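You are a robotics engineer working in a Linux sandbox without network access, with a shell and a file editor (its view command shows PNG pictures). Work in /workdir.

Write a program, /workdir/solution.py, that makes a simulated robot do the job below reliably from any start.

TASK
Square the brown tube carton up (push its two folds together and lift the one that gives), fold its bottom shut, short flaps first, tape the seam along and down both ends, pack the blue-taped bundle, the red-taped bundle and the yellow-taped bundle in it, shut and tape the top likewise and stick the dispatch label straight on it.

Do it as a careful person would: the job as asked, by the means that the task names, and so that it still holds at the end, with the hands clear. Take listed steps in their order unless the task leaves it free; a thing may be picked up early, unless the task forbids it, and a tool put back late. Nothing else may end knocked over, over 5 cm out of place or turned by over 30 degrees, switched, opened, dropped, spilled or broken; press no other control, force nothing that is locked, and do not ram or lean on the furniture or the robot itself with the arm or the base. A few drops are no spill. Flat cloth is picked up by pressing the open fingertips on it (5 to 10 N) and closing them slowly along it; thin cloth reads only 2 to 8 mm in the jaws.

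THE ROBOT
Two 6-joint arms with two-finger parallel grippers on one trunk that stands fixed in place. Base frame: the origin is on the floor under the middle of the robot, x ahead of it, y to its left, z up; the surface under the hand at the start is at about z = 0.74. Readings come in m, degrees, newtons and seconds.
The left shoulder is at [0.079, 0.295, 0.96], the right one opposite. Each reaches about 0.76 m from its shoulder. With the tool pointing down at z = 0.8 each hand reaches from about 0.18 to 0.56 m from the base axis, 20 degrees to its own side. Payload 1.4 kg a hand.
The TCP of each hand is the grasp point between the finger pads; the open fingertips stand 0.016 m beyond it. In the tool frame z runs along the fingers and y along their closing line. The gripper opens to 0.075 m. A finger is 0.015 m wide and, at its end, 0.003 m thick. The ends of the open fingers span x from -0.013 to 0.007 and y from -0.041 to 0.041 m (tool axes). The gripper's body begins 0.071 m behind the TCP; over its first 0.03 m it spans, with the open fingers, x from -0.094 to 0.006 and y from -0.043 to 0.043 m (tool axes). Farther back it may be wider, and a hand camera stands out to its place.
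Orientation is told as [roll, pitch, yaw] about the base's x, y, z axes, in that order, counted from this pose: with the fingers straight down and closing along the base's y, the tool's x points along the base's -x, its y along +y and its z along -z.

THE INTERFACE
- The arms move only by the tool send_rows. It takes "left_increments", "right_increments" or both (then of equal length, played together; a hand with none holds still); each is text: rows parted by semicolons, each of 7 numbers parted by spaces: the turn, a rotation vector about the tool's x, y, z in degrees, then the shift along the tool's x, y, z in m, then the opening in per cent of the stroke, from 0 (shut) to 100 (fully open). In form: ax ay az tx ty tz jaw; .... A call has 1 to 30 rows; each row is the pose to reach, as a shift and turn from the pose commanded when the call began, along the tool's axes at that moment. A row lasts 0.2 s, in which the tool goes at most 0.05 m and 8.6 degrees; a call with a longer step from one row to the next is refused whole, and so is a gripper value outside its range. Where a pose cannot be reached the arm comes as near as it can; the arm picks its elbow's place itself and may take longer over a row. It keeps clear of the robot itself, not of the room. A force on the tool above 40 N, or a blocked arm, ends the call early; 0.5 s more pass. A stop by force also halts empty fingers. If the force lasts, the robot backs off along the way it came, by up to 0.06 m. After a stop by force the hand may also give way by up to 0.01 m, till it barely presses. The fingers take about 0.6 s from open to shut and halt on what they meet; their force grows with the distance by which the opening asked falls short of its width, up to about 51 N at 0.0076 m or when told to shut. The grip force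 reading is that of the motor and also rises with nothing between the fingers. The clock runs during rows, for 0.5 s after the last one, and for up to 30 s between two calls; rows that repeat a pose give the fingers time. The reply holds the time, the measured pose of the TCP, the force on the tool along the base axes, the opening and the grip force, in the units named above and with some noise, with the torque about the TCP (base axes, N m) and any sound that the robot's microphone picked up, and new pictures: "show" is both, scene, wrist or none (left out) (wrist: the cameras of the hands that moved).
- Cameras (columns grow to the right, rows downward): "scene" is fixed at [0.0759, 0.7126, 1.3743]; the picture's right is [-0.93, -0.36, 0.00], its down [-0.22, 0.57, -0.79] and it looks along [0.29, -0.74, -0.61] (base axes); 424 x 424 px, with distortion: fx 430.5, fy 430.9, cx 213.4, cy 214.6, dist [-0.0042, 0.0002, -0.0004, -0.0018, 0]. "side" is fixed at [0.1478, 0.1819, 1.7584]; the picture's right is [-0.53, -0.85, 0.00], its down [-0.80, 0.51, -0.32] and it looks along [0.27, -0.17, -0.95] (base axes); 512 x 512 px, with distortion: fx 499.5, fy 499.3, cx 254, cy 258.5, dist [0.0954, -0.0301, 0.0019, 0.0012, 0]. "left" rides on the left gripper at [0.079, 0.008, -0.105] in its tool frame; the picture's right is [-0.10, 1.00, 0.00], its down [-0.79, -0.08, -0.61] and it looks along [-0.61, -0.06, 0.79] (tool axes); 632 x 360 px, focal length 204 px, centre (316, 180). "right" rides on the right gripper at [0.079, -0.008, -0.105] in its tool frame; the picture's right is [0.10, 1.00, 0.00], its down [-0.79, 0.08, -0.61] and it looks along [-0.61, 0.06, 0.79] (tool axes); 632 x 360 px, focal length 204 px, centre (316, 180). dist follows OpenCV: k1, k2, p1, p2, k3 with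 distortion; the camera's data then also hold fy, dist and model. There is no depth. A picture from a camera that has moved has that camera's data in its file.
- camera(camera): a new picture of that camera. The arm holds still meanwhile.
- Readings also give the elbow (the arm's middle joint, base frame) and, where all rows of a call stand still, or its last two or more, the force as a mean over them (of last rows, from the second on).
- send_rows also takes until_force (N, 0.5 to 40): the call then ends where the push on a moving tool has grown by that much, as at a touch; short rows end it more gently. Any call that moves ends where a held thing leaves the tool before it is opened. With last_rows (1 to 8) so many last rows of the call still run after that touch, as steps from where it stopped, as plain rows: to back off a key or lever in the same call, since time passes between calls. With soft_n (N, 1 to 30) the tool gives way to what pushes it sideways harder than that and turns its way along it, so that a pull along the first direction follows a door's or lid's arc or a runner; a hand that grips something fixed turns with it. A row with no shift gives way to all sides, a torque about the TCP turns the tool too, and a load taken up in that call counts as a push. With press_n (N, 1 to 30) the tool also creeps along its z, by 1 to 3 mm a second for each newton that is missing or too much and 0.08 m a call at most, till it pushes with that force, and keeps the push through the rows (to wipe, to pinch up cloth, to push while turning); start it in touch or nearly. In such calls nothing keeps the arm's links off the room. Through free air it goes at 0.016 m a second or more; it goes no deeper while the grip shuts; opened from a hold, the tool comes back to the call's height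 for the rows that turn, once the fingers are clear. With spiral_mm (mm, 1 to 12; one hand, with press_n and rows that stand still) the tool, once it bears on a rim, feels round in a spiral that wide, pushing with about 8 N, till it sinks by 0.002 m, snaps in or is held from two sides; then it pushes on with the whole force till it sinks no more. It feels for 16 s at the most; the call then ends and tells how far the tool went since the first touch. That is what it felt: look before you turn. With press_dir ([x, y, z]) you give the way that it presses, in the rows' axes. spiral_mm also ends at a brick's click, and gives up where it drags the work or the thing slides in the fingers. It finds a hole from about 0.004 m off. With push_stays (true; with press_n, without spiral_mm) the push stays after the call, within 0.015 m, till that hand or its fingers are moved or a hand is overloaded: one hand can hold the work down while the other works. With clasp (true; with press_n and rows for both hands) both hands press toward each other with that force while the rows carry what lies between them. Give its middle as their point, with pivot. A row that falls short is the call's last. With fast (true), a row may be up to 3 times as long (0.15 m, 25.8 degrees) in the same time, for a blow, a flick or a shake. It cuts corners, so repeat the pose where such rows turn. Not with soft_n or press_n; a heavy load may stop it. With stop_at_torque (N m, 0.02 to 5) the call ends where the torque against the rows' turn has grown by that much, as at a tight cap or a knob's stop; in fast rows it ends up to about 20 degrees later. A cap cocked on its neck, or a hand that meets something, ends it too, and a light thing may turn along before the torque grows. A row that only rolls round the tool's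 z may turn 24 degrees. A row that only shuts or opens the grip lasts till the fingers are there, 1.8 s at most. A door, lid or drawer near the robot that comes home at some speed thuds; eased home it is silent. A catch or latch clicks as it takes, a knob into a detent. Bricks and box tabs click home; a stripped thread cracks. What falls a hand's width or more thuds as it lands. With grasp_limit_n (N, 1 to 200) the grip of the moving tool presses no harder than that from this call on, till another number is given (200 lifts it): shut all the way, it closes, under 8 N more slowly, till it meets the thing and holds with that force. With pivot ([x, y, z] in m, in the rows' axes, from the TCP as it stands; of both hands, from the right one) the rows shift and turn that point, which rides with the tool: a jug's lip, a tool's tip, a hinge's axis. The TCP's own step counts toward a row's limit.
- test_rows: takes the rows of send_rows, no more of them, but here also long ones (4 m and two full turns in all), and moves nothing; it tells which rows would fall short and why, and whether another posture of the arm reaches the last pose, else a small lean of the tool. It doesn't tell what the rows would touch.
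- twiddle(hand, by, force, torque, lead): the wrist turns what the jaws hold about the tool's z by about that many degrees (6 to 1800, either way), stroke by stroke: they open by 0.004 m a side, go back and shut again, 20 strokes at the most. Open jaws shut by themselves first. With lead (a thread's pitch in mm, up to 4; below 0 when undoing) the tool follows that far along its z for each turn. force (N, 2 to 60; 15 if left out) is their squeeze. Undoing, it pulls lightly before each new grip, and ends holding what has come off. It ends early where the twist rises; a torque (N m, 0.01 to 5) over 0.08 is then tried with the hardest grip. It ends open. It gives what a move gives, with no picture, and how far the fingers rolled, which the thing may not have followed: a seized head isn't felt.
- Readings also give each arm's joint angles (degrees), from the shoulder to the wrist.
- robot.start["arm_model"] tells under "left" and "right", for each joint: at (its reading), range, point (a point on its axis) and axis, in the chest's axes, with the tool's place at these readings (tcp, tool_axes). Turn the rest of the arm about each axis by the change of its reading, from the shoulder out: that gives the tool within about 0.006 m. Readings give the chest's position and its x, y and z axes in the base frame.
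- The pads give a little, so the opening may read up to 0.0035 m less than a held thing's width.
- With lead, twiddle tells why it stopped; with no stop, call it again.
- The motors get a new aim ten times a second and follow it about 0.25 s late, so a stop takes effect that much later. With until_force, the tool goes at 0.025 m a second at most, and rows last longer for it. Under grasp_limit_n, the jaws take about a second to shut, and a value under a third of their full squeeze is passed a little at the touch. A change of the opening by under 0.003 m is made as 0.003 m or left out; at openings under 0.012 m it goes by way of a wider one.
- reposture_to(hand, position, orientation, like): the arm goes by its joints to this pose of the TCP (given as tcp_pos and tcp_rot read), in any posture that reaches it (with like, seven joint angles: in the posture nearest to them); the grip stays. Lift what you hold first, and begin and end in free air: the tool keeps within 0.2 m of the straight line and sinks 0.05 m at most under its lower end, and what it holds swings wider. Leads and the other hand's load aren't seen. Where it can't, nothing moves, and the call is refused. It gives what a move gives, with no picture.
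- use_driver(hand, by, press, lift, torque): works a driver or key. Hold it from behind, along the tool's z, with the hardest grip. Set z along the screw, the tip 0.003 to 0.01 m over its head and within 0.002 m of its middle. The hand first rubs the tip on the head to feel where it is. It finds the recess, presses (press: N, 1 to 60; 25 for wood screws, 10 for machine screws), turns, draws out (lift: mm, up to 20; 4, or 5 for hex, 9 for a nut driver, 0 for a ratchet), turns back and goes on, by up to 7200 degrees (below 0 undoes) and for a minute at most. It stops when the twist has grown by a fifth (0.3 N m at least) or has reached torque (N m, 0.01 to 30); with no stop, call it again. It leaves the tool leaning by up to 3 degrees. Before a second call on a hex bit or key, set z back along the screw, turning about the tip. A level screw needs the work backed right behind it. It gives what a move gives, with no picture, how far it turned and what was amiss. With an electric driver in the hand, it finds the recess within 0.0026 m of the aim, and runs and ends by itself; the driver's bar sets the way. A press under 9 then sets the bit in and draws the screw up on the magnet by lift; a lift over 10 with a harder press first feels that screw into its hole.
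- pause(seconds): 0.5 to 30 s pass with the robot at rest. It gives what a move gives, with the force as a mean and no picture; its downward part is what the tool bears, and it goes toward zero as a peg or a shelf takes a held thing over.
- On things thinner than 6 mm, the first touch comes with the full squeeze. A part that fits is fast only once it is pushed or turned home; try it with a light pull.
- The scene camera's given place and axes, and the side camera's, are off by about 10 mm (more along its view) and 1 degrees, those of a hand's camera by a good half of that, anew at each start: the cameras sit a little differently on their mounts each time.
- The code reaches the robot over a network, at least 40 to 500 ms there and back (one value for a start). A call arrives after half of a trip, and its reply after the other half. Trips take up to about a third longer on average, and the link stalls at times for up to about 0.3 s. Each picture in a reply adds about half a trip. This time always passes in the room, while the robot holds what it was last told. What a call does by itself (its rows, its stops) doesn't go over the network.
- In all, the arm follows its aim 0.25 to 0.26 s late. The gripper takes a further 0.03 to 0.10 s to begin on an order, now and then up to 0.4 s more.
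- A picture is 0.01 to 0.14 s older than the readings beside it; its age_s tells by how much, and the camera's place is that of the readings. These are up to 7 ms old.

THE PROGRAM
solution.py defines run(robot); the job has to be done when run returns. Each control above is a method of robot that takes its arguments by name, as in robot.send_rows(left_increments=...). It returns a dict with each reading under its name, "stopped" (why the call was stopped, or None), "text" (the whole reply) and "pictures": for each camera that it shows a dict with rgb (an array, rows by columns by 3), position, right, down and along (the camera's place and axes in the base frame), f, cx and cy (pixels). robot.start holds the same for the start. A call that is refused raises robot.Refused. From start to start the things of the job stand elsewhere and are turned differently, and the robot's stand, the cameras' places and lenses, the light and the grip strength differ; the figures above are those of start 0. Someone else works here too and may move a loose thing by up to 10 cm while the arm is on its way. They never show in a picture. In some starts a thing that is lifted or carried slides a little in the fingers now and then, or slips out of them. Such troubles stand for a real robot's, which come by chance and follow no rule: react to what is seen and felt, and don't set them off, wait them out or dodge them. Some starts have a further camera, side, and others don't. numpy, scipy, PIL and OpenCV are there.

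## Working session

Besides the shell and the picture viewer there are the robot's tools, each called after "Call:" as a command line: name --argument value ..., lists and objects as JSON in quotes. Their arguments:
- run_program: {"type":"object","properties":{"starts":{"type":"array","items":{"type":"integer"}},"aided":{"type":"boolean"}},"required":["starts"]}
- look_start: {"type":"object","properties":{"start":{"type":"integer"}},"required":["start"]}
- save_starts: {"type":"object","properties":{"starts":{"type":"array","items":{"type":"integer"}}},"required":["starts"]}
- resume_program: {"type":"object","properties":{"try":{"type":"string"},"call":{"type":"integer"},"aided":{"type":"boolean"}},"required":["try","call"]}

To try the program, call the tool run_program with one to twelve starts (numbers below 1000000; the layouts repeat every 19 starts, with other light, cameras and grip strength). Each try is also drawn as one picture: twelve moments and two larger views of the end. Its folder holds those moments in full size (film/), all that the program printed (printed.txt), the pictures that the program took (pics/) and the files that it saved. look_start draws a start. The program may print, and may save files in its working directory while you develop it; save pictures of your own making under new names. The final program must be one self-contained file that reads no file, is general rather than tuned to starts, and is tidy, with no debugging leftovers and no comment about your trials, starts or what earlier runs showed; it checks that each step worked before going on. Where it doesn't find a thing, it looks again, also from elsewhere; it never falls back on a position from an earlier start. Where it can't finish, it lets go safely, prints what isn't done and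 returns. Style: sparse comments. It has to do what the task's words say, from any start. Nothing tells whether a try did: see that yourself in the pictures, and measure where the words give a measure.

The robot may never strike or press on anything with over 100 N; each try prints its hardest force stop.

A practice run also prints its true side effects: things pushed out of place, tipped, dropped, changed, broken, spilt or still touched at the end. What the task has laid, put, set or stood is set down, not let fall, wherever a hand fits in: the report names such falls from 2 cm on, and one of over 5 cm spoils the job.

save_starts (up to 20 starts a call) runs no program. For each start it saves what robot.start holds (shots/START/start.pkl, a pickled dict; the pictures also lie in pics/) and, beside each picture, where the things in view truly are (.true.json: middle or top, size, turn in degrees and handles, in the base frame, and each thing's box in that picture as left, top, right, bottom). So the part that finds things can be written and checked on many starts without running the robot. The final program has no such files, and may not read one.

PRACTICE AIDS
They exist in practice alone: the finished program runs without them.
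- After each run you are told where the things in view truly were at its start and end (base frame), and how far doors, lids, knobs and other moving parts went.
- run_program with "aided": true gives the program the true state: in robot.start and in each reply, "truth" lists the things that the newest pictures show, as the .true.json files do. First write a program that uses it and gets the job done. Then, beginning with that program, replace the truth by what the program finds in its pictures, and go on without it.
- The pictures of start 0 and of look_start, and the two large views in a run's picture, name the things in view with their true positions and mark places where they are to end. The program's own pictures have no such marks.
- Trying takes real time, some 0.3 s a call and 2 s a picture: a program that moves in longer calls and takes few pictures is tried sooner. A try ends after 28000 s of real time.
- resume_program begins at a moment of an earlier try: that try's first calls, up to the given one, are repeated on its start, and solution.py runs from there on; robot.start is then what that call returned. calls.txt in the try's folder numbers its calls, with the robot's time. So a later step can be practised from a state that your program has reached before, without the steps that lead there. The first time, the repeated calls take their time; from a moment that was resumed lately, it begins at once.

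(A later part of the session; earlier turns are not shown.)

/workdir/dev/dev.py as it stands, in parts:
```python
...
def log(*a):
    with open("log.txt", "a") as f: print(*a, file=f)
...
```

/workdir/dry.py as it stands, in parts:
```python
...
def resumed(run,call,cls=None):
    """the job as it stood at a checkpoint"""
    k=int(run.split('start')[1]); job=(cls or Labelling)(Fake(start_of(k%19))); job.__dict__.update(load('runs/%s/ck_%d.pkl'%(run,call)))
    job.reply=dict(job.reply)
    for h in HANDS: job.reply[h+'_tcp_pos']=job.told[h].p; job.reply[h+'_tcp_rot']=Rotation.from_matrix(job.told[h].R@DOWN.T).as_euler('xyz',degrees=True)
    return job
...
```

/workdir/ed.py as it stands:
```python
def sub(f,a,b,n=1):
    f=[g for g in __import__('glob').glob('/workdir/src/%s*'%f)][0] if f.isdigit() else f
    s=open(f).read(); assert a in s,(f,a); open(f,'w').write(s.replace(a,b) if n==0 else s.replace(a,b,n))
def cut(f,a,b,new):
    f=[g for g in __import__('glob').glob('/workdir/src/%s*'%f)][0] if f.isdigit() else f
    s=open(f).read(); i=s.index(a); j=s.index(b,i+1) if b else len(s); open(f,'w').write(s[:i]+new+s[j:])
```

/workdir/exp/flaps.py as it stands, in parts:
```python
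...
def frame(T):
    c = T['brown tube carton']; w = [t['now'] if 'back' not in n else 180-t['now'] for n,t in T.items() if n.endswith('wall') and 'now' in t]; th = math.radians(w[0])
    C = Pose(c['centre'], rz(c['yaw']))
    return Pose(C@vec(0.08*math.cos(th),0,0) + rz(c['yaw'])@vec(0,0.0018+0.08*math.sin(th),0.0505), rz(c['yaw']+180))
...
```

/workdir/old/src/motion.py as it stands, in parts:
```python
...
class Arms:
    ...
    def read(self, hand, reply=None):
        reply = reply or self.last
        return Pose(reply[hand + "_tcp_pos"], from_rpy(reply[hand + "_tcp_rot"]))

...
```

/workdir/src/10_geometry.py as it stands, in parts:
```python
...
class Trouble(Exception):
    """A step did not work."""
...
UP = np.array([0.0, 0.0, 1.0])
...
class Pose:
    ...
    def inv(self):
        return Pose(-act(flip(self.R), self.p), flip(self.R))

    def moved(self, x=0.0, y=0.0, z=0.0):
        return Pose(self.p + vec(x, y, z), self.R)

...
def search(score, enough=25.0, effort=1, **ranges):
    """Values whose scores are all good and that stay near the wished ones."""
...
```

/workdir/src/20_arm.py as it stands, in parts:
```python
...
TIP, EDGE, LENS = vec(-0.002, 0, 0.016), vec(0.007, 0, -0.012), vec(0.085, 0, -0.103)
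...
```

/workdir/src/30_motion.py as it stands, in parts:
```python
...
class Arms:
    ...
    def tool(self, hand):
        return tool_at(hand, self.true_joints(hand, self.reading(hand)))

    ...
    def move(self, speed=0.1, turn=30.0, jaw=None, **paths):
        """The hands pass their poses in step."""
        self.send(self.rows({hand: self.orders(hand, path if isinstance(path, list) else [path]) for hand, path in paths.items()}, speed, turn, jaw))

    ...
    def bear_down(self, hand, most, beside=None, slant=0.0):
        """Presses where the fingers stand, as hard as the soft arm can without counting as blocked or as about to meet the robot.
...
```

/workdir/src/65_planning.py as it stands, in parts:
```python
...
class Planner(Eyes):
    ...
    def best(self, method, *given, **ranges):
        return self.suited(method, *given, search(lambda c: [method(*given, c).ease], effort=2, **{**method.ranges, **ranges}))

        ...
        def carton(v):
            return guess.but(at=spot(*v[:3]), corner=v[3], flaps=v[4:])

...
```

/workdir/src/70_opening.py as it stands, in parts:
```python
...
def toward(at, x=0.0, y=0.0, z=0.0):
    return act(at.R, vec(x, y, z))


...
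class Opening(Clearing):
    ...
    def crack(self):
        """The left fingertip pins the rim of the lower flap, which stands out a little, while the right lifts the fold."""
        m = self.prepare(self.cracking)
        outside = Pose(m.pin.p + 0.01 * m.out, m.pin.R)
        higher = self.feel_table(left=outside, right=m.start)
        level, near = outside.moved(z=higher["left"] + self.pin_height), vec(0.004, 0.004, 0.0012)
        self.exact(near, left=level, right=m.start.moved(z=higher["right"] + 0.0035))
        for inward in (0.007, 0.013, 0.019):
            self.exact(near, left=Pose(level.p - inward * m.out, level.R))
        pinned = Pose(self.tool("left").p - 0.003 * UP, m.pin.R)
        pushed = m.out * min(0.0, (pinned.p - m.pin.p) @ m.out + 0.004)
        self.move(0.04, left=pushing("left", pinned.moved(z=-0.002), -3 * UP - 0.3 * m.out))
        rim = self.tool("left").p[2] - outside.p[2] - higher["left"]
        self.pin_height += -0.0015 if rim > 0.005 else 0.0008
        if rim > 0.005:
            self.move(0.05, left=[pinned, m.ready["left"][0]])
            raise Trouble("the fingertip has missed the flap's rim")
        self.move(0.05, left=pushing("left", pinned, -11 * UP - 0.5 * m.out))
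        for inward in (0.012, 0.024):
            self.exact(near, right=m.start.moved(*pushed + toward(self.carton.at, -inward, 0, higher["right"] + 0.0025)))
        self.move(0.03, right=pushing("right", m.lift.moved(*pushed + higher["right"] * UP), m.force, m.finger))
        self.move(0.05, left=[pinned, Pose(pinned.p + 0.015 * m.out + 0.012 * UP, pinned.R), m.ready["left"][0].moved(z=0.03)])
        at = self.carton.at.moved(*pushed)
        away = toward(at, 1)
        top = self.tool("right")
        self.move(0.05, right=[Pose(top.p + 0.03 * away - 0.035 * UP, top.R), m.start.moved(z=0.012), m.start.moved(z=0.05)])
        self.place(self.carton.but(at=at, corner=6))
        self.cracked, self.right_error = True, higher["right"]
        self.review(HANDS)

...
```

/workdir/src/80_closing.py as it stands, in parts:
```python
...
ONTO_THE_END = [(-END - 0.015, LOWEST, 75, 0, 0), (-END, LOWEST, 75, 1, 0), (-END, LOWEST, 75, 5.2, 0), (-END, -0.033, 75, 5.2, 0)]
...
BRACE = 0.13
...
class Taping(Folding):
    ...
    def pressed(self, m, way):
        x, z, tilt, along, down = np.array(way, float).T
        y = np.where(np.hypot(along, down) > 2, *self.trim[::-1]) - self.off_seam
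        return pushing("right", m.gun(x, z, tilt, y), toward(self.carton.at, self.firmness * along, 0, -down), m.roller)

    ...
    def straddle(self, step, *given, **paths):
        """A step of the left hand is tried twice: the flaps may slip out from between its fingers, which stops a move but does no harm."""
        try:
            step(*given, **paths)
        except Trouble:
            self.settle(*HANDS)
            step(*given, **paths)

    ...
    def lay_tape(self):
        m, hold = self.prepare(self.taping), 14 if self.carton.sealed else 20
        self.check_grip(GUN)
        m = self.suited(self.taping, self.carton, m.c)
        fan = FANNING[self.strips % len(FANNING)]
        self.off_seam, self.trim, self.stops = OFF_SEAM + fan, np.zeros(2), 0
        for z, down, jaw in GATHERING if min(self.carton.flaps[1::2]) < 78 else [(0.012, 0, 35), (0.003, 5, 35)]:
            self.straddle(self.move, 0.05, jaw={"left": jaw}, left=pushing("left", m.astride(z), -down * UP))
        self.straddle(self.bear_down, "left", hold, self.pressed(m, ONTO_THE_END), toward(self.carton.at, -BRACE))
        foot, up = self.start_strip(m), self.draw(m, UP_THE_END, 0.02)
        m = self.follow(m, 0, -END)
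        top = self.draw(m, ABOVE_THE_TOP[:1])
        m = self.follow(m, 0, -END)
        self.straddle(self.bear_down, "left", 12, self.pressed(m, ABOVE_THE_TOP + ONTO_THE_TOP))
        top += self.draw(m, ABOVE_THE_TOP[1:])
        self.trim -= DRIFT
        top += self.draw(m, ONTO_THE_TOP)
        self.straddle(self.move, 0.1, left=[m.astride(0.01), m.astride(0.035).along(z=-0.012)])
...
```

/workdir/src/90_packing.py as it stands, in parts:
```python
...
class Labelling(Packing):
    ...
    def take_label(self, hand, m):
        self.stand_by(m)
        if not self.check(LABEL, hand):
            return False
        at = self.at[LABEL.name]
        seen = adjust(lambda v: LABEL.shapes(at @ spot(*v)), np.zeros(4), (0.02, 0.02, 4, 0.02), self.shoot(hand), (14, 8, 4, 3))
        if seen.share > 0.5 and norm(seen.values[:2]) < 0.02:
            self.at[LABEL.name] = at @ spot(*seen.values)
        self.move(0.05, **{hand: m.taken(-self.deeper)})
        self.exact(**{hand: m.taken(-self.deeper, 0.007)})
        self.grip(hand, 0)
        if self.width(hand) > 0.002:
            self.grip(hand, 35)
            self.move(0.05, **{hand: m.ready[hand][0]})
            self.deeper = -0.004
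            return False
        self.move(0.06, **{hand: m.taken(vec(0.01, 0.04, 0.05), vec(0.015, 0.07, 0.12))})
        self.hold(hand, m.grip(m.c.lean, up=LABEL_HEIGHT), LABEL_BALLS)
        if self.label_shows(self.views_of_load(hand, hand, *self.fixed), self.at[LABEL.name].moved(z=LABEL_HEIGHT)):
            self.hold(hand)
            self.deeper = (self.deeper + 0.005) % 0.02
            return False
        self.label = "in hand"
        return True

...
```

Call:
resume_program --try "147_start98" --call 49 --aided true

```text
start 98: the program ran to its end; ended at 106 s after 24 calls; force stops 0; side effects: tc label is still touched; picture: runs/150_start98/film.png
truly, at the start (base frame, m): brown tube carton middle [0.482, 0.205, 0.742], turned -42.0 degrees; blue-taped bundle middle [0.378, 0.347, 0.758], turned -43.0 degrees; brown tube carton inside top [0.452, 0.172, 0.823], turned -42.0 degrees; red-taped bundle middle [0.323, 0.437, 0.758], turned -38.0 degrees; yellow-taped bundle middle [0.235, 0.526, 0.758], turned -31.0 degrees; dispatch label middle [0.759, 0.217, 0.815], turned -45.0 degrees; brown tube carton left bottom flap middle [0.393, 0.168, 0.748], turned to 0.0 degrees (shut 90.0, open 0.0); brown tube carton front bottom flap middle [0.42, 0.138, 0.742], turned to 0.0 degrees (shut 90.0, open 0.0); brown tube carton left wall middle [0.452, 0.232, 0.748], turned to 2.0 degrees (shut 90.0, open 0.0); brown tube carton left top flap middle [0.511, 0.297, 0.748], turned to 0.0 degrees (shut 90.0, open 0.0); brown tube carton back bottom flap middle [0.538, 0.03, 0.751], turned to 0.0 degrees (shut 90.0, open 0.0); brown tube carton right bottom flap middle [0.571, 0.006, 0.745], turned to -0.0 degrees (shut 90.0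, open 0.0); brown tube carton front top flap middle [0.543, 0.273, 0.742], turned to 0.0 degrees (shut 90.0, open 0.0); brown tube carton back wall middle [0.6, 0.097, 0.751], turned to 178.0 degrees (shut 90.0, open 0.0); brown tube carton right wall middle [0.63, 0.07, 0.745], turned to 2.0 degrees (shut 90.0, open 0.0); leaflet middle [0.601, 0.538, 0.873], turned -47.0 degrees
truly, at the end (base frame, m): brown tube carton middle [0.482, 0.205, 0.742], turned -42.0 degrees; blue-taped bundle middle [0.378, 0.347, 0.758], turned -43.0 degrees; brown tube carton inside top [0.452, 0.172, 0.823], turned -42.0 degrees; red-taped bundle middle [0.323, 0.437, 0.758], turned -38.0 degrees; yellow-taped bundle middle [0.235, 0.526, 0.758], turned -31.0 degrees; dispatch label middle [0.44, -0.062, 0.896], turned -120.0 degrees; brown tube carton back bottom flap middle [0.538, 0.03, 0.751], turned to 0.0 degrees (shut 90.0, open 0.0); brown tube carton front bottom flap middle [0.42, 0.138, 0.742], turned to 0.0 degrees (shut 90.0, open 0.0); brown tube carton right bottom flap middle [0.571, 0.006, 0.745], turned to -0.0 degrees (shut 90.0, open 0.0); brown tube carton left bottom flap middle [0.393, 0.168, 0.748], turned to 0.0 degrees (shut 90.0, open 0.0); brown tube carton back wall middle [0.6, 0.097, 0.751], turned to 178.0 degrees (shut 90.0, open 0.0); brown tube carton right wall middle [0.63, 0.07, 0.745], turned to 2.0 degrees (shut 90.0, open 0.0); brown tube carton left wall middle [0.452, 0.232, 0.748], turned to 2.0 degrees (shut 90.0, open 0.0); brown tube carton back top flap middle [0.661, 0.165, 0.751], turned to 0.0 degrees (shut 90.0, open 0.0); brown tube carton right top flap middle [0.689, 0.135, 0.745], turned to -0.0 degrees (shut 90.0, open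 0.0); brown tube carton front top flap middle [0.543, 0.273, 0.742], turned to 0.0 degrees (shut 90.0, open 0.0)
truly, parts that move: brown tube carton left bottom flap turns from 90 (shut) to 0 (open) degrees: 0 at the start, 0 to 0 on the way, 0 at the end; brown tube carton front bottom flap turns from 90 (shut) to 0 (open) degrees: 0 at the start, 0 to 0 on the way, 0 at the end; brown tube carton left wall turns from 90 (shut) to 0 (open) degrees: 2 at the start, 2 to 2 on the way, 2 at the end; brown tube carton left top flap turns from 90 (shut) to 0 (open) degrees: 0 at the start, 0 to 0 on the way, 0 at the end; brown tube carton back bottom flap turns from 90 (shut) to 0 (open) degrees: 0 at the start, 0 to 0 on the way, 0 at the end; brown tube carton right bottom flap turns from 90 (shut) to 0 (open) degrees: -0 at the start, -0 to -0 on the way, -0 at the end; brown tube carton front top flap turns from 90 (shut) to 0 (open) degrees: 0 at the start, 0 to 0 on the way, 0 at the end; brown tube carton back wall turns from 90 (shut) to 0 (open) degrees: 178 at the start, 178 to 178 on the way, 178 at the end
```

Call:
resume_program --try "147_start91" --call 50 --aided true

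```text
start 91: the program ran to its end; ended at 150 s after 33 calls; force stops 0; side effects: tc label is still touched; picture: runs/151_start91/film.png
truly, at the start (base frame, m): brown tube carton middle [0.432, -0.115, 0.742], turned -73.0 degrees; blue-taped bundle middle [0.57, 0.088, 0.758], turned 103.0 degrees; brown tube carton inside top [0.39, -0.129, 0.823], turned -73.0 degrees; red-taped bundle middle [0.53, 0.165, 0.758], turned -90.0 degrees; yellow-taped bundle middle [0.44, 0.263, 0.758], turned -94.0 degrees; dispatch label middle [0.679, -0.331, 0.815], turned -97.0 degrees; brown tube carton left bottom flap middle [0.337, -0.103, 0.748], turned to 0.0 degrees (shut 90.0, open 0.0); brown tube carton front bottom flap middle [0.345, -0.142, 0.742], turned to 0.0 degrees (shut 90.0, open 0.0); brown tube carton left wall middle [0.42, -0.077, 0.748], turned to 2.0 degrees (shut 90.0, open 0.0); brown tube carton back bottom flap middle [0.393, -0.295, 0.751], turned to 0.0 degrees (shut 90.0, open 0.0); brown tube carton back wall middle [0.48, -0.268, 0.751], turned to 178.0 degrees (shut 90.0, open 0.0); brown tube carton left top flap middle [0.504, -0.051, 0.748], turned to 0.0 degrees (shut 90.0, open 0.0); brown tube carton front top flap middle [0.519, -0.088, 0.742], turned to 0.0 degrees (shut 90.0, open 0.0); brown tube carton back top flap middle [0.567, -0.241, 0.751], turned to 0.0 degrees (shut 90.0, open 0.0); leaflet middle [0.0, 0.799, 0.873], turned 0.0 degrees
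truly, at the end (base frame, m): brown tube carton middle [0.432, -0.115, 0.742], turned -73.0 degrees; blue-taped bundle middle [0.57, 0.088, 0.758], turned 103.0 degrees; brown tube carton inside top [0.39, -0.129, 0.823], turned -73.0 degrees; red-taped bundle middle [0.53, 0.165, 0.758], turned -90.0 degrees; yellow-taped bundle middle [0.44, 0.263, 0.758], turned -94.0 degrees; dispatch label middle [0.426, -0.05, 0.905], turned -118.0 degrees; brown tube carton left wall middle [0.42, -0.077, 0.748], turned to 2.0 degrees (shut 90.0, open 0.0); brown tube carton left bottom flap middle [0.337, -0.103, 0.748], turned to 0.0 degrees (shut 90.0, open 0.0); brown tube carton front bottom flap middle [0.345, -0.142, 0.742], turned to 0.0 degrees (shut 90.0, open 0.0); brown tube carton left top flap middle [0.504, -0.051, 0.748], turned to 0.0 degrees (shut 90.0, open 0.0); brown tube carton front top flap middle [0.519, -0.088, 0.742], turned to 0.0 degrees (shut 90.0, open 0.0); brown tube carton back wall middle [0.48, -0.268, 0.751], turned to 178.0 degrees (shut 90.0, open 0.0); brown tube carton back bottom flap middle [0.393, -0.295, 0.751], turned to 0.0 degrees (shut 90.0, open 0.0); brown tube carton back top flap middle [0.567, -0.241, 0.751], turned to 0.0 degrees (shut 90.0, open 0.0); leaflet middle [0.81, -0.02, 0.873], turned -88.0 degrees
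truly, parts that move: brown tube carton left bottom flap turns from 90 (shut) to 0 (open) degrees: 0 at the start, 0 to 0 on the way, 0 at the end; brown tube carton front bottom flap turns from 90 (shut) to 0 (open) degrees: 0 at the start, 0 to 0 on the way, 0 at the end; brown tube carton left wall turns from 90 (shut) to 0 (open) degrees: 2 at the start, 2 to 2 on the way, 2 at the end; brown tube carton back bottom flap turns from 90 (shut) to 0 (open) degrees: 0 at the start, 0 to 0 on the way, 0 at the end; brown tube carton back wall turns from 90 (shut) to 0 (open) degrees: 178 at the start, 178 to 178 on the way, 178 at the end; brown tube carton left top flap turns from 90 (shut) to 0 (open) degrees: 0 at the start, 0 to 0 on the way, 0 at the end; brown tube carton front top flap turns from 90 (shut) to 0 (open) degrees: 0 at the start, 0 to 0 on the way, 0 at the end; brown tube carton back top flap turns from 90 (shut) to 0 (open) degrees: 0 at the start, 0 to 0 on the way, 0 at the end
```

```bash
cd /workdir; cut -c1-200 runs/150_start98/log.txt; echo; cut -c1-200 runs/151_start91/log.txt
```

```text
  49 == label_test(job, robot, swing=-35.0, lean=58.0, camera=-1.0)
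  49   plan labelling 32 [swing=-16.8 lean=66 camera=0.996 end=0.512 along=0.00207 pad_yaw=134 pad_lean=34.3] 0.4s
  49   plan labelling -46 [swing=5.11 lean=78.7 camera=-0.773 end=0.546 along=-0.000399 pad_yaw=20.5 pad_lean=34.4] 0.4s
  49   plan labelling -6 [swing=-35 lean=58 camera=-1 end=0.379 along=7.93e-06 pad_yaw=108 pad_lean=35] 0.2s
  49 TAKE_LABEL left namespace(ease=np.fl  t=76
  51     L[274 401 983.4] f[ 0.1 -0.   0.2] r0 w26.4 b(378 347 758 -43) car(482 205 742 -42) bb0 bt0 fb0 ft0 lb0 lt0 lw2 rb-0 lab(759 217 815 -45) r(323 437 758 -38) y(235 526 758 -31)
  55   check label True (0.750 0.211 44.5) true(0.759 0.217 0.815 -45.0)
  57     L[714 176 812.4] f[ 9.7 -1.5 -4.3] r3 w26.4 gun(772 -74 769 50) rt-0 fee(777 235 777 -45)
  58     L[715 174 819.5] f[ 1.8 -0.3 -0.6] r8 w26.4 
  59     L[715 176 818.2] f[ 3.8 -0.6 -1.5] r1 w26.4 
  60     L[715 173 820.4] f[ 2.5 -0.4 -0.9] r3 w26.4 
   before [ 8.7 -1.   5.9] z 0.7393
  62     L[719 173 830.0] f[ 4.  -0.7 -2.8] r3 w0.0 lab(764 216 824 -46)
   after  [11.4 -3.5 15.5]
  64     L[678 139 930.8] f[-1.   0.1  0.2] r3 w0.0 lab(715 177 897 -47)
  67   label_shows None true(0.715 0.177 0.896 -47.0)
   TOOK in hand true(0.715 0.177 0.896 -47.0)
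  69     R[273 -400 984.3] f[-0.1  0.2  1.8] r1 w22.0 lab(440 -62 895 -120)
  73   label_in_hand (0.000 0.000 0.0) true(0.440 -0.062 0.896 -120.0)
   flat (0.424 -0.066 -30.0) 0.9095733702179261
  73 END t=105 cpu=2 MB=132

  50 == label_test(job, robot, swing=30.0)
  50   plan labelling -95 [swing=-26.2 lean=76.8 camera=-0.545 end=0.0359 along=-5.75e-05 pad_yaw=-10.4 pad_lean=35.4] 0.4s
  50   plan labelling 32 [swing=8.49 lean=69.5 camera=-1 end=0.896 along=0.00299 pad_yaw=-55.5 pad_lean=37] 0.4s
  50   plan labelling 26 [swing=30 lean=65.2 camera=-0.889 end=0.598 along=0.00394 pad_yaw=-41.6 pad_lean=34.8] 0.4s
  50 TAKE_LABEL right namespace(ease=np.fl  t=93
  51     R[246 -66 954.9] f[-0.2  0.1  0.4] r1 w25.9 b(570 88 758 103) car(432 -115 742 -73) bb0 bt0 fb0 ft0 lb0 lt0 lw2 lab(679 -331 815 -97) r(530 165 758 -90) y(440 263 758 -94)
  61   check label False (0.661 -0.351 -7.9) true(0.679 -0.331 0.815 -97.0)
  61 TAKE_LABEL right namespace(ease=np.fl  t=114
  66   check label True (0.661 -0.351 -7.9) true(0.679 -0.331 0.815 -97.0)
  68     R[614 -343 809.0] f[ 3.5  0.6 -1.6] r4 w25.9 gun(493 -498 769 5) rt-0 fee(705 -334 777 -97)
  69     R[615 -342 815.5] f[ 0.4 -0.1 -0.1] r5 w25.9 
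  70     R[616 -341 818.1] f[-0.9 -0.3  0.7] r6 w25.9 
   before [12.5  0.4  7.6] z 0.7354
  72     R[617 -341 823.0] f[ 0.3 -0.1 -0.5] r1 w0.1 lab(681 -331 823 -97)
   after  [14.1  0.3 12.4]
  74     R[565 -335 929.5] f[-1.7 -0.3  1. ] r3 w0.3 lab(619 -323 903 -96)
  77   label_shows None true(0.619 -0.323 0.903 -96.0)
   TOOK in hand true(0.619 -0.323 0.903 -96.0)
  79     L[274 402 984.0] f[ 0.  -0.2  0.7] r1 w22.1 lab(426 -50 905 -118)
  83   label_in_hand (0.002 0.000 -0.8) true(0.426 -0.050 0.905 -118.0)
   flat (0.423 -0.063 -29.8) 0.9157127043575888
  83 END t=148 cpu=3 MB=133
```

```bash
cd /workdir; sed -i 's/m.taken(-self.deeper, 0.007)/m.taken(-self.deeper, 0.011)/' src/90_packing.py; ./rg 146_start91 291 345 200 | cut -c1-200 | head -75
```

```text
 291 inspect True C(0.464 -0.081 150.7) c90 f[89 49 87 47] share [0.78] n 489 true(0.435 -0.141 0.871 -26.0)
 291 taped False 
 291 plan hauling 30 [lean=89.6 along=0.1] 0.2s
 291 plan hauling -30 [lean=10 along=0.03] 0.2s
 291 plan hauling 28 [lean=84.3 along=0.1] 0.2s
 291 plan hauling -218 [lean=10 along=0.03] 0.2s
 291 plan taping 30 [lean=-2.69 astride_at=0.062 astride_swing=-2.8 astride_lean=49.2 aside_at=0.000772 aside_off=0.022 aside_swing=29.1 aside_lean=47.2] 2.0s
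 291 plan flattening 35 [along=0.0103 left_swing=26 right_swing=14.4 left_lean=51.5 right_lean=48.8] 0.3s
 291 TAPE t=600
 291 plan taping 30 [lean=-18 astride_at=0.062 astride_swing=-2.03 astride_lean=50.5 aside_at=-0.00346 aside_off=0.0209 aside_swing=31.6 aside_lean=46.9] 1.0s
 291 plan taping 31 [lean=-9 astride_at=0.0603 astride_swing=-2.36 astride_lean=50.7 aside_at=-0.00273 aside_off=0.021 aside_swing=31.3 aside_lean=47.1] 1.0s
 291 plan taping 29 [lean=0 astride_at=0.0604 astride_swing=-0.147 astride_lean=49.1 aside_at=-0.00115 aside_off=0.021 aside_swing=30.5 aside_lean=46.7] 1.0s
 291 plan taping 11 [lean=10 astride_at=0.0614 astride_swing=0.0786 astride_lean=44.4 aside_at=0.00718 aside_off=0.0203 aside_swing=32.7 aside_lean=40.3] 1.0s
 291 plan wielding -52 [lean=-18] 0.0s
 291 spot (0.428 -0.506 35.7) 31 6.4s
 291 plan turning 48 [along=-0.0802 lean=20.1] 0.2s
 291 TURN_GUN (0.428 -0.506 35.7) t=600
 291 plan turning 48 [along=-0.0802 lean=20.1] 0.2s
 293 R[406 -136 987.5] f[-0.3 -0.3 0.8] r1 w52.3 
 297 check tape gun True (0.472 -0.511 4.1) true(0.493 -0.498 0.769 5.0)
 298 R[398 -533 756.8] f[-0.2 0.1 0.4] r1 w52.3 bea(145 550 744 180)
 299 R[399 -532 747.5] f[0.1 0. -0.2] r2 w52.3 
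 300 R[400 -533 747.5] f[-0.1 0.1 0.1] r1 w21.8 
 301 R[380 -563 748.4] f[-0.3 -0. -0.6] r7 w21.8 gun(453 -494 769 37)
 302 R[380 -563 748.8] f[-0.5 -0.1 0.6] r5 w21.8 
 303 R[379 -561 749.7] f[-1.1 0. 3.7] r4 w21.8 
 304 R[378 -563 748.5] f[0.1 -0.2 -0.9] r2 w21.8 
 305 R[379 -563 748.8] f[0. -0.2 -0.8] r1 w52.8 
 306 R[378 -561 807.9] f[-0.2 -0. 1.5] r3 w52.8 
 309 check tape gun True (0.430 -0.504 35.8) true(0.451 -0.493 0.769 37.0)
 309 plan wielding 30 [lean=-0.781] 0.0s
 313 check tape gun True (0.428 -0.506 35.2) true(0.451 -0.493 0.769 37.0)
 314 R[387 -557 757.0] f[0.8 0. -2.3] r2 w52.8 
 315 R[388 -556 747.7] f[0.4 0.2 -1.3] r1 w52.8 
 316 R[387 -555 746.7] f[0.5 0.1 -1.4] r1 w21.8 
 317 R[387 -554 772.9] f[-0.7 -0.3 1.3] r6 w21.8 gun(450 -492 793 37)
 318 grip tape gun [0.4 0.3 -3.4 -0.5 -0.9 0.3] share 0.83 n 185 est [0.428 -0.504 0.798] true(0.450 -0.492 0.794 37.0) tilt 0
 318 LAY_TAPE t=658
 318 plan taping 31 [lean=-0.367 astride_at=0.0603 astride_swing=-2.11 astride_lean=50.2 aside_at=-0.000866 aside_off=0.0224 aside_swing=30 aside_lean=47.6] 1.0s
 321 L[272 403 987.3] f[0.3 0. -1.6] r2 w74.6 gun(636 -148 1074 -29)
 326 inspect True C(0.460 -0.078 151.7) c90 f[89 50 87 47] share [0.82] n 411 true(0.435 -0.141 0.871 -26.0)
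 327 grip tape gun [1. 0.7 1. 0.2 0.5 0.3] share 0.50 n 113 est [0.627 -0.172 1.074] true(0.636 -0.148 1.074 -29.0) tilt 90
 328 L[408 -50 983.8] f[-0.5 0.4 0.8] r3 w74.6 
 329 L[400 -44 951.6] f[1.4 -0.8 -5.8] r6 w74.7 bb59 fb61
 330 L[399 -42 936.6] f[-0.2 0.2 -7.] r6 w56.8 bb76 fb78 lb89 rb89
 331 L[398 -39 925.6] f[0.1 -0.1 -9.2] r10 w43.8 bb88 fb89
 332 L[402 -46 923.0] f[-1.3 1. -8.8] r9 w33.8 bb90
 333 L[405 -49 922.6] f[-0.1 0.3 -10.5] r12 w25.7 
 <334 stopped in row 2 (left hand): the arm was blocked (hand on something outside)
 334 L[423 -64 947.3] f[0. 0. 0.] r1 w25.9 gun(625 -148 1041 -52) bb75 fb70
 334 TROUBLE in move: a move was cut short (stopped in row 2 (left hand): the arm 
 337 L[418 -64 938.7] f[1.7 -0.2 -10.9] r12 w25.7 gun(620 -152 1013 -84) car(432 -134 871 -28) bb56 fb73 ft-0
 338 true [-151 1 -54] h74 n[0 0] | est [-153 4 -55] h74 | f[0.4 -0.2 -0.1] l[45 26 17] [-1.6 -0.6 -11.] r[-2.7 -2. -2.2] 
 339 true [-137 4 -55] h75 n[1 0] | est [-139 6 -55] h75 | f[1.1 -1.2 -1.5] l[45 26 17] [-1.6 -0.6 -11.] r[-7.3 -3.3 -3.4] 
 340 true [-135 5 -55] h75 n[1 0] | est [-133 5 -58] h76 | f[4.8 -2. -2.6] l[45 26 16] [-2. -0.4 -11.2] r[-7.5 -0.2 0.] 
 <341 heard: rip
 341 true [-135 6 -36] h76 n[1 0] | est [-131 7 -37] h76 | f[5.6 -0.6 0.1] l[45 26 16] [-2.2 -0.4 -11.3] r[-5.7 0.6 -5.1] 
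 342 true [-137 5 -19] h75 n[1 0] | est [-132 7 -20] h76 | f[5.5 -0.6 -0.] l[45 26 16] [-2.2 -0.4 -11.3] r[-6.2 -0.6 -7.3] 
 <343 heard: rip
 343 true [-137 5 -9] h74 n[1 0] | est [-140 8 -10] h75 | f[1.4 -1.9 -0.9] l[45 26 16] [-2.2 -0.4 -11.3] r[-3. 0.7 -3.8] 
 344 L[416 -64 936.3] f[1.1 -0.8 -12.7] r13 w25.9 
 345 true [-136 -1 11] h74 n[0 0] | est [-137 2 10] h74 | f[0.5 0.3 -0.4] l[46 26 14] [-1. 0.2 -12.5] r[1.3 1.4 -4.7] 
```

```bash
cd /workdir; cat > e1.py <<'E'
from ed import *
sub('80','''        self.straddle(self.bear_down, "left", hold, self.pressed(m, ONTO_THE_END), toward(self.carton.at, -BRACE))
''','''        self.bear_down("left", hold, self.pressed(m, ONTO_THE_END), toward(self.carton.at, -BRACE))
        if (self.carton.frame.inv() @ self.tool("left") @ TIP)[2] > 0.014:
            raise Trouble("the long flaps are not down")
''')
sub('70','''        self.move(0.05, left=[pinned, Pose(pinned.p + 0.015 * m.out''','''        top = self.tool("right")
        self.move(0.05, right=top)
        self.move(0.05, left=[pinned, Pose(pinned.p + 0.015 * m.out''')
sub('70','''        at = self.carton.at.moved(*pushed)
        away = toward(at, 1)
        top = self.tool("right")
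        self.move(0.05, right=[Pose(top.p + 0.03 * away - 0.035 * UP, top.R), m.start''','''        at = self.carton.at.moved(*pushed)
        self.move(0.05, right=[top.moved(*toward(at, 0.03, 0, -0.035)), m.start''')
E
./py e1.py; for r in runs/14[56]_start*; do grep -A1 "LAY_TAPE" $r/log.txt >/dev/null; awk '/LAY_TAPE/{f=1} f&&/true \[/{match($0,/l\[[^]]*\]/); printf "%s ", substr($0,RSTART,RLENGTH); f=0}' $r/log.txt; done; echo; python3 th.py 146 | cut -c1-250 | head -40
```

```text
l[56 -3  1] l[69 -1 -1] l[ 62 -12  -3] l[ 63 -16  -2] l[ 78 -20  -4] l[72  2  4] l[83  1  2] l[56 -1  1] l[75  0 -2] l[70  8  0] l[88  7 -3] l[73  8 -3] l[74  6 -3] l[74  8 -3] l[75  7 -3] l[77  8 -2] l[76  7 -2] l[74  8 -2] l[76 -5  1] l[90 -8 -1] l[84 -7 -1] l[72  9 -1] l[92  7 -2] l[86  8 -2] l[82  6 -2] l[70 -8  6] l[74 -8  4] l[72 -6 -1] l[80 -5 -3] l[77 -6  1] l[79 -5 -1] l[69 -6 -1] l[71 -5  1] l[71  2 -1] l[59 -2  1] l[56 -4  1] l[73 -2 -1] l[76  2  1] l[79  2  0] l[70  9  0] l[66  7  1] l[85  4 -2] l[45 26 17] l[59  4  2] l[74  8  0] l[59 -4 -1] l[78 -3 -3] l[79 -4 -1] l[80 -2 -2] l[68 -2  0] l[83 12 -2] l[ 57 -17  -2] l[ 77 -16  -4] l[85  5 -1] l[85 10  0] l[ 81 -12  -1] l[91 -2 -3] l[80 -7 -3] 
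100@296 BU(0.468 -0.051 154.8) H16/15 y5 r >8 y4 H13/12 r y-4 r r y2 H-0/10 rr rr y7 r r H16/16 y9 r y13 r r y8 s False
100@409 BU(0.461 -0.050 153.9) H15/14 y10 >25 r r y9 H12/13 r y3 r r y5 H-1/8 rr r y14 rr r H15/16 y14 r y17 r r y13 s True
100@687 up(0.458 -0.076 147.6) H16/16 r y7 r r y7 H14/14 r y3 r r y8 H-1/9 rr r y6 rr r H15/15 y8 r y8 r r y6 srsr s True
101@318 BU(0.431 -0.084 150.9) H18/19 y0 r r y1 H14/13 r y-1 r r y2 H-1/9 rr rr y5 r r H16/15 y3 r y6 r r y2 s True
101@614 up(0.443 -0.121 135.1) H15/17 r y-3 r r y-2 H14/14 r y-1 r r y0 H-1/9 rr rr y-3 rr r H14/14 y-3 r y2 r rsr y-2 s True
102@310 BU(0.457 -0.057 154.1) H15/13 y5 r >9 y2 H13/12 r y-5 r rr y0 H-1/8 rr rr y1 r r H15/16 y-4 r y1 r y-5 s False
102@397 BU(0.450 -0.057 153.5) H14/12 y3 >11 r >5 r y5 H13/12 r y-1 r r y2 H-1/2 rr rr y8 r r H16/16 y2 r y7 r r y4 s True
102@689 up(0.468 -0.072 146.5) H13/13 r y-1 r r y2 H13/12 r y0 rr r y-1 H-1/7 rr rr y-5 rr H14/15 y-9 r y0 rsr y-7 s True
91@318 BU(0.460 -0.078 151.7) H11/12 y5 r y5 r H13/13 y9 >10 y10 >20 s >128 >162 H6/13 >12 y32 >11 >13 >30 >11 H20/21 y40 >3 y50 y40 >4 >3 >10 >24 T >10 T T T T T T T
92@323 BU(0.452 -0.070 151.8) H15/15 y1 r >15 r y-1 r H13/12 r y-6 r r y0 H-1/11 rr rr y12 r r H16/17 y11 y16 r r y11 s True
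92@612 up(0.454 -0.061 144.3) H16/16 r y3 r r y6 H14/13 r y2 r r y6 H-0/5 rr r y7 rr r H14/16 y9 r y13 r rsr y9 s True
93@311 BU(0.451 -0.082 152.6) H15/14 r y0 r >10 r y2 H13/12 r y-3 r r y-1 r H-1/8 rr rr y2 r r H15/16 y1 r y6 r r y1 s True
93@686 up(0.451 -0.061 147.4) H16/16 r y0 r r y2 H14/14 r y0 r r y2 H0/6 rr rr y2 r r H14/15 y-1 r y3 r r y1 sr s True
94@318 BU(0.404 -0.122 145.3) H18/19 y3 r r y4 H14/14 r y0 rr r y3 r H0/10 r rr y9 rr H16/15 y7 r y15 r r y9 s True
94@686 up(0.399 -0.164 130.4) H16/16 r y5 r r y6 H13/13 r y7 r r y5 H-0/10 rr r y4 rr r H14/15 y2 r y8 r rsr y6 srs True
96@293 BU(0.412 0.029 158.4) H15/15 r y-1 r >9 r y-6 H12/13 r y-12 r r y-7 H-0/6 rr rr y-2 rr H17/17 y-3 r y3 r y-1 s True
96@659 up(0.385 -0.189 126.0) H15/15 r y2 r r y5 H13/13 r y6 r r y7 H-0/9 rr rr y3 r H13/14 y3 r y13 r r y9 sr s True
97@498 BU(0.448 -0.088 152.2) H16/15 y2 rr >12 r y0 H12/13 r y-5 r r y0 H1/10 rr rr y1 r r H15/16 y0 r y-1 r r y-2 s True
97@915 up(0.464 -0.104 145.8) H15/14 r y1 r r y3 H14/14 r y1 r r y3 r H-0/12 r rr y2 r r H14/16 y-2 r y1 r r y-1 srsr s True
98@401 BU(0.486 0.069 161.6) H18/18 y6 r r y7 H14/14 r y1 r r y4 H-0/6 rr rr y3 r r H14/17 y5 r y6 r r y1 s True
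98@765 up(0.483 0.061 159.0) H16/15 r y7 r r y10 H14/13 r y7 r r y7 H-1/7 rr rr y4 rr r H14/15 y6 r y6 r rsr y4 s True
99@335 BU(0.443 -0.075 149.2) H16/15 y-1 rr >8 r y-1 H14/12 r y-8 r r y-2 H-2/10 rr r y5 rr r H15/17 y-3 r y1 r r y-2 s True
99@629 up(0.447 -0.101 139.6) H15/16 r y11 y13 H14/13 srr y13 sr y11 r H-0/5 r rr y4 r r H14/15 y1 r y5 r r y-1 sr s False
99@712 up(0.449 -0.092 140.6) H13/12 r y3 r r y6 H12/12 r y4 r r y4 H-0/11 rr rr y5 rr r H14/16 y1 r y1 r r y-1 srsr s True
```

```bash
cd /workdir; sed -i 's/@ TIP)\[2\] > 0.014:/@ TIP)[2] > 0.011:/' src/80_closing.py; grep -n "TIP)\[2\] > 0.011" src/80_closing.py; cat > p.py <<'E'
import glob, re, sys
from dry import *
import lib
for run in sorted(glob.glob('runs/14[56]_start*')):
    L=open(run+'/log.txt').read()
    m=re.search(r'(\d+) STICK',L)
    if not m: continue
    old=re.findall(r'plan labelling (-?\d+)',L[m.start():])[:2]
    job=resumed(run.split('/')[1], int(m[1]))
    r=[job.best(job.labelling, job.carton, h) for h in ("left","right")]
    b=max(r,key=lambda m:m.ease)
    print(run[5:], old, [round(float(x.ease)) for x in r], round(b.c.swing), round(b.c.lean))
E
./py p.py 2>&1 | tail -30
```

```text
385:        if (self.carton.frame.inv() @ self.tool("left") @ TIP)[2] > 0.011:
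145_start76 ['16', '23'] [2, 24] 19 64
145_start78 ['-90', '31'] [-90, 31] 5 69
145_start79 ['3', '-42'] [4, -42] -11 68
145_start81 ['-81', '25'] [-81, 23] 23 70
145_start84 ['15', '1'] [15, -1] 9 63
145_start86 ['22', '16'] [21, 19] -6 77
145_start87 ['7', '-18'] [2, -18] -35 66
145_start88 ['-64', '18'] [-63, 17] 23 70
145_start89 ['-155', '19'] [-153, 14] -17 55
145_start90 ['-52', '21'] [-51, 14] 21 69
146_start100 ['-79', '30'] [-79, 28] 15 69
146_start101 ['-77', '5'] [-77, 6] 31 55
146_start102 ['-89', '0'] [-89, 11] 35 55
146_start92 ['-110', '32'] [-110, 31] 9 71
146_start93 ['-3', '32'] [-3, 32] 8 69
146_start94 ['-105', '8'] [-104, 12] 13 66
146_start96 ['-40', '-12'] [-45, -1] 35 55
146_start97 ['-96', '27'] [-96, 26] 4 70
146_start98 ['10', '-47'] [5, -47] -35 66
146_start99 ['-18', '-17'] [-17, -14] 35 55
```

```bash
cd /workdir; LOW=2 SHORT=2 timeout 500 python3 t3.py 0 11 2>&1 | head -c 2500; python3 go.py 'ALL'; cp -r src old/src_152
```

```text
0: lift -1 {wielding -1 } tape -1 {taping -1 2:R.20-trunk0@4=-1 2:R.32-trunk2@3=5 2:Rq4@4=12 1:apart@3=13} 158s
11:  128s
```

Call:
run_program --starts '[103,104,105,106,107,108,109,110,111,112,113,114]' --aided true

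```text
start 103: the program ran to its end; ended at 1356 s after 781 calls; force stops 0; side effects: none; picture: runs/152_start103/film.png
truly, at the start (base frame, m): brown tube carton middle [0.302, 0.018, 0.742], turned -69.0 degrees; blue-taped bundle middle [0.514, 0.014, 0.758], turned 179.0 degrees; brown tube carton inside top [0.26, 0.001, 0.823], turned -69.0 degrees; red-taped bundle middle [0.318, 0.242, 0.758], turned -58.0 degrees; yellow-taped bundle middle [0.358, 0.367, 0.758], turned -95.0 degrees; dispatch label middle [0.572, -0.189, 0.815], turned -111.0 degrees; brown tube carton back wall middle [0.36, -0.131, 0.751], turned to 178.0 degrees (shut 90.0, open 0.0); brown tube carton back bottom flap middle [0.275, -0.165, 0.751], turned to 0.0 degrees (shut 90.0, open 0.0); brown tube carton back top flap middle [0.445, -0.098, 0.751], turned to 0.0 degrees (shut 90.0, open 0.0); brown tube carton front bottom flap middle [0.217, -0.016, 0.742], turned to 0.0 degrees (shut 90.0, open 0.0); brown tube carton left wall middle [0.287, 0.055, 0.748], turned to 2.0 degrees (shut 90.0, open 0.0); brown tube carton left top flap middle [0.369, 0.087, 0.748], turned to 0.0 degrees (shut 90.0, open 0.0); brown tube carton left bottom flap middle [0.206, 0.023, 0.748], turned to 0.0 degrees (shut 90.0, open 0.0); brown tube carton front top flap middle [0.387, 0.051, 0.742], turned to 0.0 degrees (shut 90.0, open 0.0); label feeder middle [0.596, -0.198, 0.777], turned -111.0 degrees; blue tape gun middle [0.344, -0.398, 0.769], turned 5.0 degrees
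truly, at the end (base frame, m): brown tube carton middle [0.29, 0.069, 0.792], turned 126.0 degrees; dispatch label middle [0.329, 0.084, 0.845], turned -143.0 degrees; blue tape gun middle [0.342, -0.398, 0.769], turned 5.0 degrees; brown tube carton right top flap middle [0.309, 0.183, 0.839], turned to 89.8 degrees (shut 90.0, open 0.0); brown tube carton right wall middle [0.285, 0.216, 0.792], turned to 89.8 degrees (shut 90.0, open 0.0); brown tube carton back top flap middle [0.39, 0.141, 0.843], turned to 90.1 degrees (shut 90.0, open 0.0); brown tube carton right bottom flap middle [0.309, 0.183, 0.745], turned to 89.7 degrees (shut 90.0, open 0.0); brown tube carton back wall middle [0.423, 0.165, 0.792], turned to 90.2 degrees (shut 90.0, open 0.0); brown tube carton front top flap middle [0.323, 0.093, 0.843], turned to 90.1 degrees (shut 90.0, open 0.0); brown tube carton left top flap middle [0.404, 0.051, 0.839], turned to 89.8 degrees (shut 90.0, open 0.0); label feeder middle [0.596, -0.198, 0.777], turned -111.0 degrees
truly, parts that move: brown tube carton back wall turns from 90 (shut) to 0 (open) degrees: 178 at the start, 61.3 to 178 on the way, 90.2 at the end; brown tube carton back bottom flap turns from 90 (shut) to 0 (open) degrees: 0 at the start, -13.5 to 90.3 on the way, 90 at the end; brown tube carton back top flap turns from 90 (shut) to 0 (open) degrees: 0 at the start, -2.5 to 90.3 on the way, 90.1 at the end; brown tube carton front bottom flap turns from 90 (shut) to 0 (open) degrees: 0 at the start, -13.9 to 90.3 on the way, 90 at the end; brown tube carton left wall turns from 90 (shut) to 0 (open) degrees: 2 at the start, 2 to 118.7 on the way, 89.8 at the end; brown tube carton left top flap turns from 90 (shut) to 0 (open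) degrees: 0 at the start, -1.4 to 103.3 on the way, 89.8 at the end; brown tube carton left bottom flap turns from 90 (shut) to 0 (open) degrees: 0 at the start, -0.1 to 128.8 on the way, 89.7 at the end; brown tube carton front top flap turns from 90 (shut) to 0 (open) degrees: 0 at the start, -15.4 to 90.3 on the way, 90.1 at the end

start 104: the program ran to its end; ended at 1523 s after 717 calls; force stops 0; side effects: none; picture: runs/152_start104/film.png
truly, at the start (base frame, m): brown tube carton middle [0.253, -0.202, 0.742], turned -90.0 degrees; blue-taped bundle middle [0.388, -0.02, 0.758], turned -97.0 degrees; brown tube carton inside top [0.208, -0.202, 0.823], turned -90.0 degrees; red-taped bundle middle [0.38, 0.065, 0.758], turned -90.0 degrees; yellow-taped bundle middle [0.444, 0.207, 0.758], turned 140.0 degrees; dispatch label middle [0.524, -0.435, 0.815], turned -92.0 degrees; brown tube carton back top flap middle [0.343, -0.362, 0.751], turned to 0.0 degrees (shut 90.0, open 0.0); brown tube carton back wall middle [0.252, -0.362, 0.751], turned to 178.0 degrees (shut 90.0, open 0.0); brown tube carton front top flap middle [0.344, -0.203, 0.742], turned to 0.0 degrees (shut 90.0, open 0.0); brown tube carton left top flap middle [0.34, -0.162, 0.748], turned to 0.0 degrees (shut 90.0, open 0.0); brown tube carton back bottom flap middle [0.161, -0.362, 0.751], turned to 0.0 degrees (shut 90.0, open 0.0); brown tube carton left wall middle [0.253, -0.162, 0.748], turned to 2.0 degrees (shut 90.0, open 0.0); brown tube carton front bottom flap middle [0.161, -0.202, 0.742], turned to 0.0 degrees (shut 90.0, open 0.0); brown tube carton left bottom flap middle [0.165, -0.162, 0.748], turned to 0.0 degrees (shut 90.0,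 open 0.0); label feeder middle [0.55, -0.436, 0.777], turned -92.0 degrees; blue tape gun middle [0.343, -0.598, 0.769], turned 5.0 degrees
truly, at the end (base frame, m): brown tube carton middle [0.32, -0.229, 0.792], turned 126.0 degrees; dispatch label middle [0.356, -0.209, 0.845], turned -146.0 degrees; brown tube carton front top flap middle [0.353, -0.205, 0.843], turned to 90.1 degrees (shut 90.0, open 0.0); brown tube carton left top flap middle [0.434, -0.247, 0.839], turned to 89.8 degrees (shut 90.0, open 0.0); brown tube carton left wall middle [0.458, -0.28, 0.792], turned to 89.9 degrees (shut 90.0, open 0.0); brown tube carton back top flap middle [0.42, -0.157, 0.843], turned to 90.1 degrees (shut 90.0, open 0.0); brown tube carton right top flap middle [0.339, -0.115, 0.839], turned to 89.8 degrees (shut 90.0, open 0.0); blue tape gun middle [0.357, -0.616, 0.769], turned 4.0 degrees; label feeder middle [0.55, -0.436, 0.777], turned -92.0 degrees; brown tube carton back wall middle [0.453, -0.133, 0.792], turned to 90.1 degrees (shut 90.0, open 0.0); brown tube carton right wall middle [0.316, -0.082, 0.792], turned to 89.9 degrees (shut 90.0, open 0.0)
truly, parts that move: brown tube carton back top flap turns from 90 (shut) to 0 (open) degrees: 0 at the start, -2 to 90.3 on the way, 90.1 at the end; brown tube carton back wall turns from 90 (shut) to 0 (open) degrees: 178 at the start, 64.6 to 178 on the way, 90.1 at the end; brown tube carton front top flap turns from 90 (shut) to 0 (open) degrees: 0 at the start, -15.4 to 90.3 on the way, 90.1 at the end; brown tube carton left top flap turns from 90 (shut) to 0 (open) degrees: 0 at the start, -2.7 to 101.7 on the way, 89.8 at the end; brown tube carton back bottom flap turns from 90 (shut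) to 0 (open) degrees: 0 at the start, -13.2 to 90.3 on the way, 90 at the end; brown tube carton left wall turns from 90 (shut) to 0 (open) degrees: 2 at the start, 2 to 115.4 on the way, 89.9 at the end; brown tube carton front bottom flap turns from 90 (shut) to 0 (open) degrees: 0 at the start, -1.5 to 90.3 on the way, 90 at the end; brown tube carton left bottom flap turns from 90 (shut) to 0 (open) degrees: 0 at the start, -0.1 to 106 on the way, 89.7 at the end

start 105: the program ran to its end; ended at 1655 s after 914 calls; force stops 0; side effects: none; picture: runs/152_start105/film.png
truly, at the start (base frame, m): brown tube carton middle [0.321, -0.119, 0.742], turned -99.0 degrees; blue-taped bundle middle [0.36, 0.103, 0.758], turned -88.0 degrees; brown tube carton inside top [0.277, -0.112, 0.823], turned -99.0 degrees; red-taped bundle middle [0.38, 0.165, 0.758], turned -90.0 degrees; yellow-taped bundle middle [0.323, 0.317, 0.758], turned -22.0 degrees; dispatch label middle [0.517, -0.321, 0.815], turned -99.0 degrees; brown tube carton back wall middle [0.296, -0.277, 0.751], turned to 178.0 degrees (shut 90.0, open 0.0); brown tube carton left wall middle [0.328, -0.08, 0.748], turned to 2.0 degrees (shut 90.0, open 0.0); brown tube carton front bottom flap middle [0.231, -0.105, 0.742], turned to 0.0 degrees (shut 90.0, open 0.0); brown tube carton back bottom flap middle [0.206, -0.263, 0.751], turned to 0.0 degrees (shut 90.0, open 0.0); brown tube carton left bottom flap middle [0.241, -0.066, 0.748], turned to 0.0 degrees (shut 90.0, open 0.0); brown tube carton front top flap middle [0.412, -0.134, 0.742], turned to 0.0 degrees (shut 90.0, open 0.0); brown tube carton back top flap middle [0.386, -0.292, 0.751], turned to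 0.0 degrees (shut 90.0, open 0.0); brown tube carton left top flap middle [0.414, -0.094, 0.748], turned to 0.0 degrees (shut 90.0, open 0.0); leaflet middle [0.61, -0.017, 0.873], turned -92.0 degrees; label feeder middle [0.542, -0.325, 0.777], turned -99.0 degrees
truly, at the end (base frame, m): brown tube carton middle [0.255, 0.059, 0.792], turned 102.0 degrees; dispatch label middle [0.295, 0.076, 0.845], turned 13.0 degrees; blue tape gun middle [0.342, -0.498, 0.769], turned 6.0 degrees; brown tube carton right wall middle [0.309, 0.195, 0.792], turned to 89.8 degrees (shut 90.0, open 0.0); brown tube carton right top flap middle [0.318, 0.156, 0.839], turned to 89.9 degrees (shut 90.0, open 0.0); label feeder middle [0.542, -0.325, 0.777], turned -99.0 degrees; brown tube carton back top flap middle [0.375, 0.085, 0.843], turned to 90.1 degrees (shut 90.0, open 0.0); brown tube carton front top flap middle [0.295, 0.067, 0.843], turned to 90.1 degrees (shut 90.0, open 0.0); brown tube carton back wall middle [0.415, 0.094, 0.792], turned to 90.2 degrees (shut 90.0, open 0.0); ball bearing middle [-0.005, 0.48, 0.744], turned 180.0 degrees; brown tube carton front bottom flap middle [0.295, 0.067, 0.742], turned to 90.0 degrees (shut 90.0, open 0.0); brown tube carton left wall middle [0.361, -0.043, 0.792], turned to 89.8 degrees (shut 90.0, open 0.0); brown tube carton left top flap middle [0.352, -0.003, 0.839], turned to 89.9 degrees (shut 90.0, open 0.0)
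truly, parts that move: brown tube carton back wall turns from 90 (shut) to 0 (open) degrees: 178 at the start, 60.4 to 178 on the way, 90.2 at the end; brown tube carton left wall turns from 90 (shut) to 0 (open) degrees: 2 at the start, 2 to 119.6 on the way, 89.8 at the end; brown tube carton front bottom flap turns from 90 (shut) to 0 (open) degrees: 0 at the start, -1.7 to 90.3 on the way, 90 at the end; brown tube carton back bottom flap turns from 90 (shut) to 0 (open) degrees: 0 at the start, -13.3 to 90.3 on the way, 90 at the end; brown tube carton left bottom flap turns from 90 (shut) to 0 (open) degrees: 0 at the start, -1.5 to 108.2 on the way, 89.7 at the end; brown tube carton front top flap turns from 90 (shut) to 0 (open) degrees: 0 at the start, -15 to 90.3 on the way, 90.1 at the end; brown tube carton back top flap turns from 90 (shut) to 0 (open) degrees: 0 at the start, -13.3 to 90.3 on the way, 90.1 at the end; brown tube carton left top flap turns from 90 (shut) to 0 (open) degrees: 0 at the start, -2.5 to 102.5 on the way, 89.9 at the end

start 106: the program ran to its end; ended at 1634 s after 834 calls; force stops 0; side effects: none; picture: runs/152_start106/film.png
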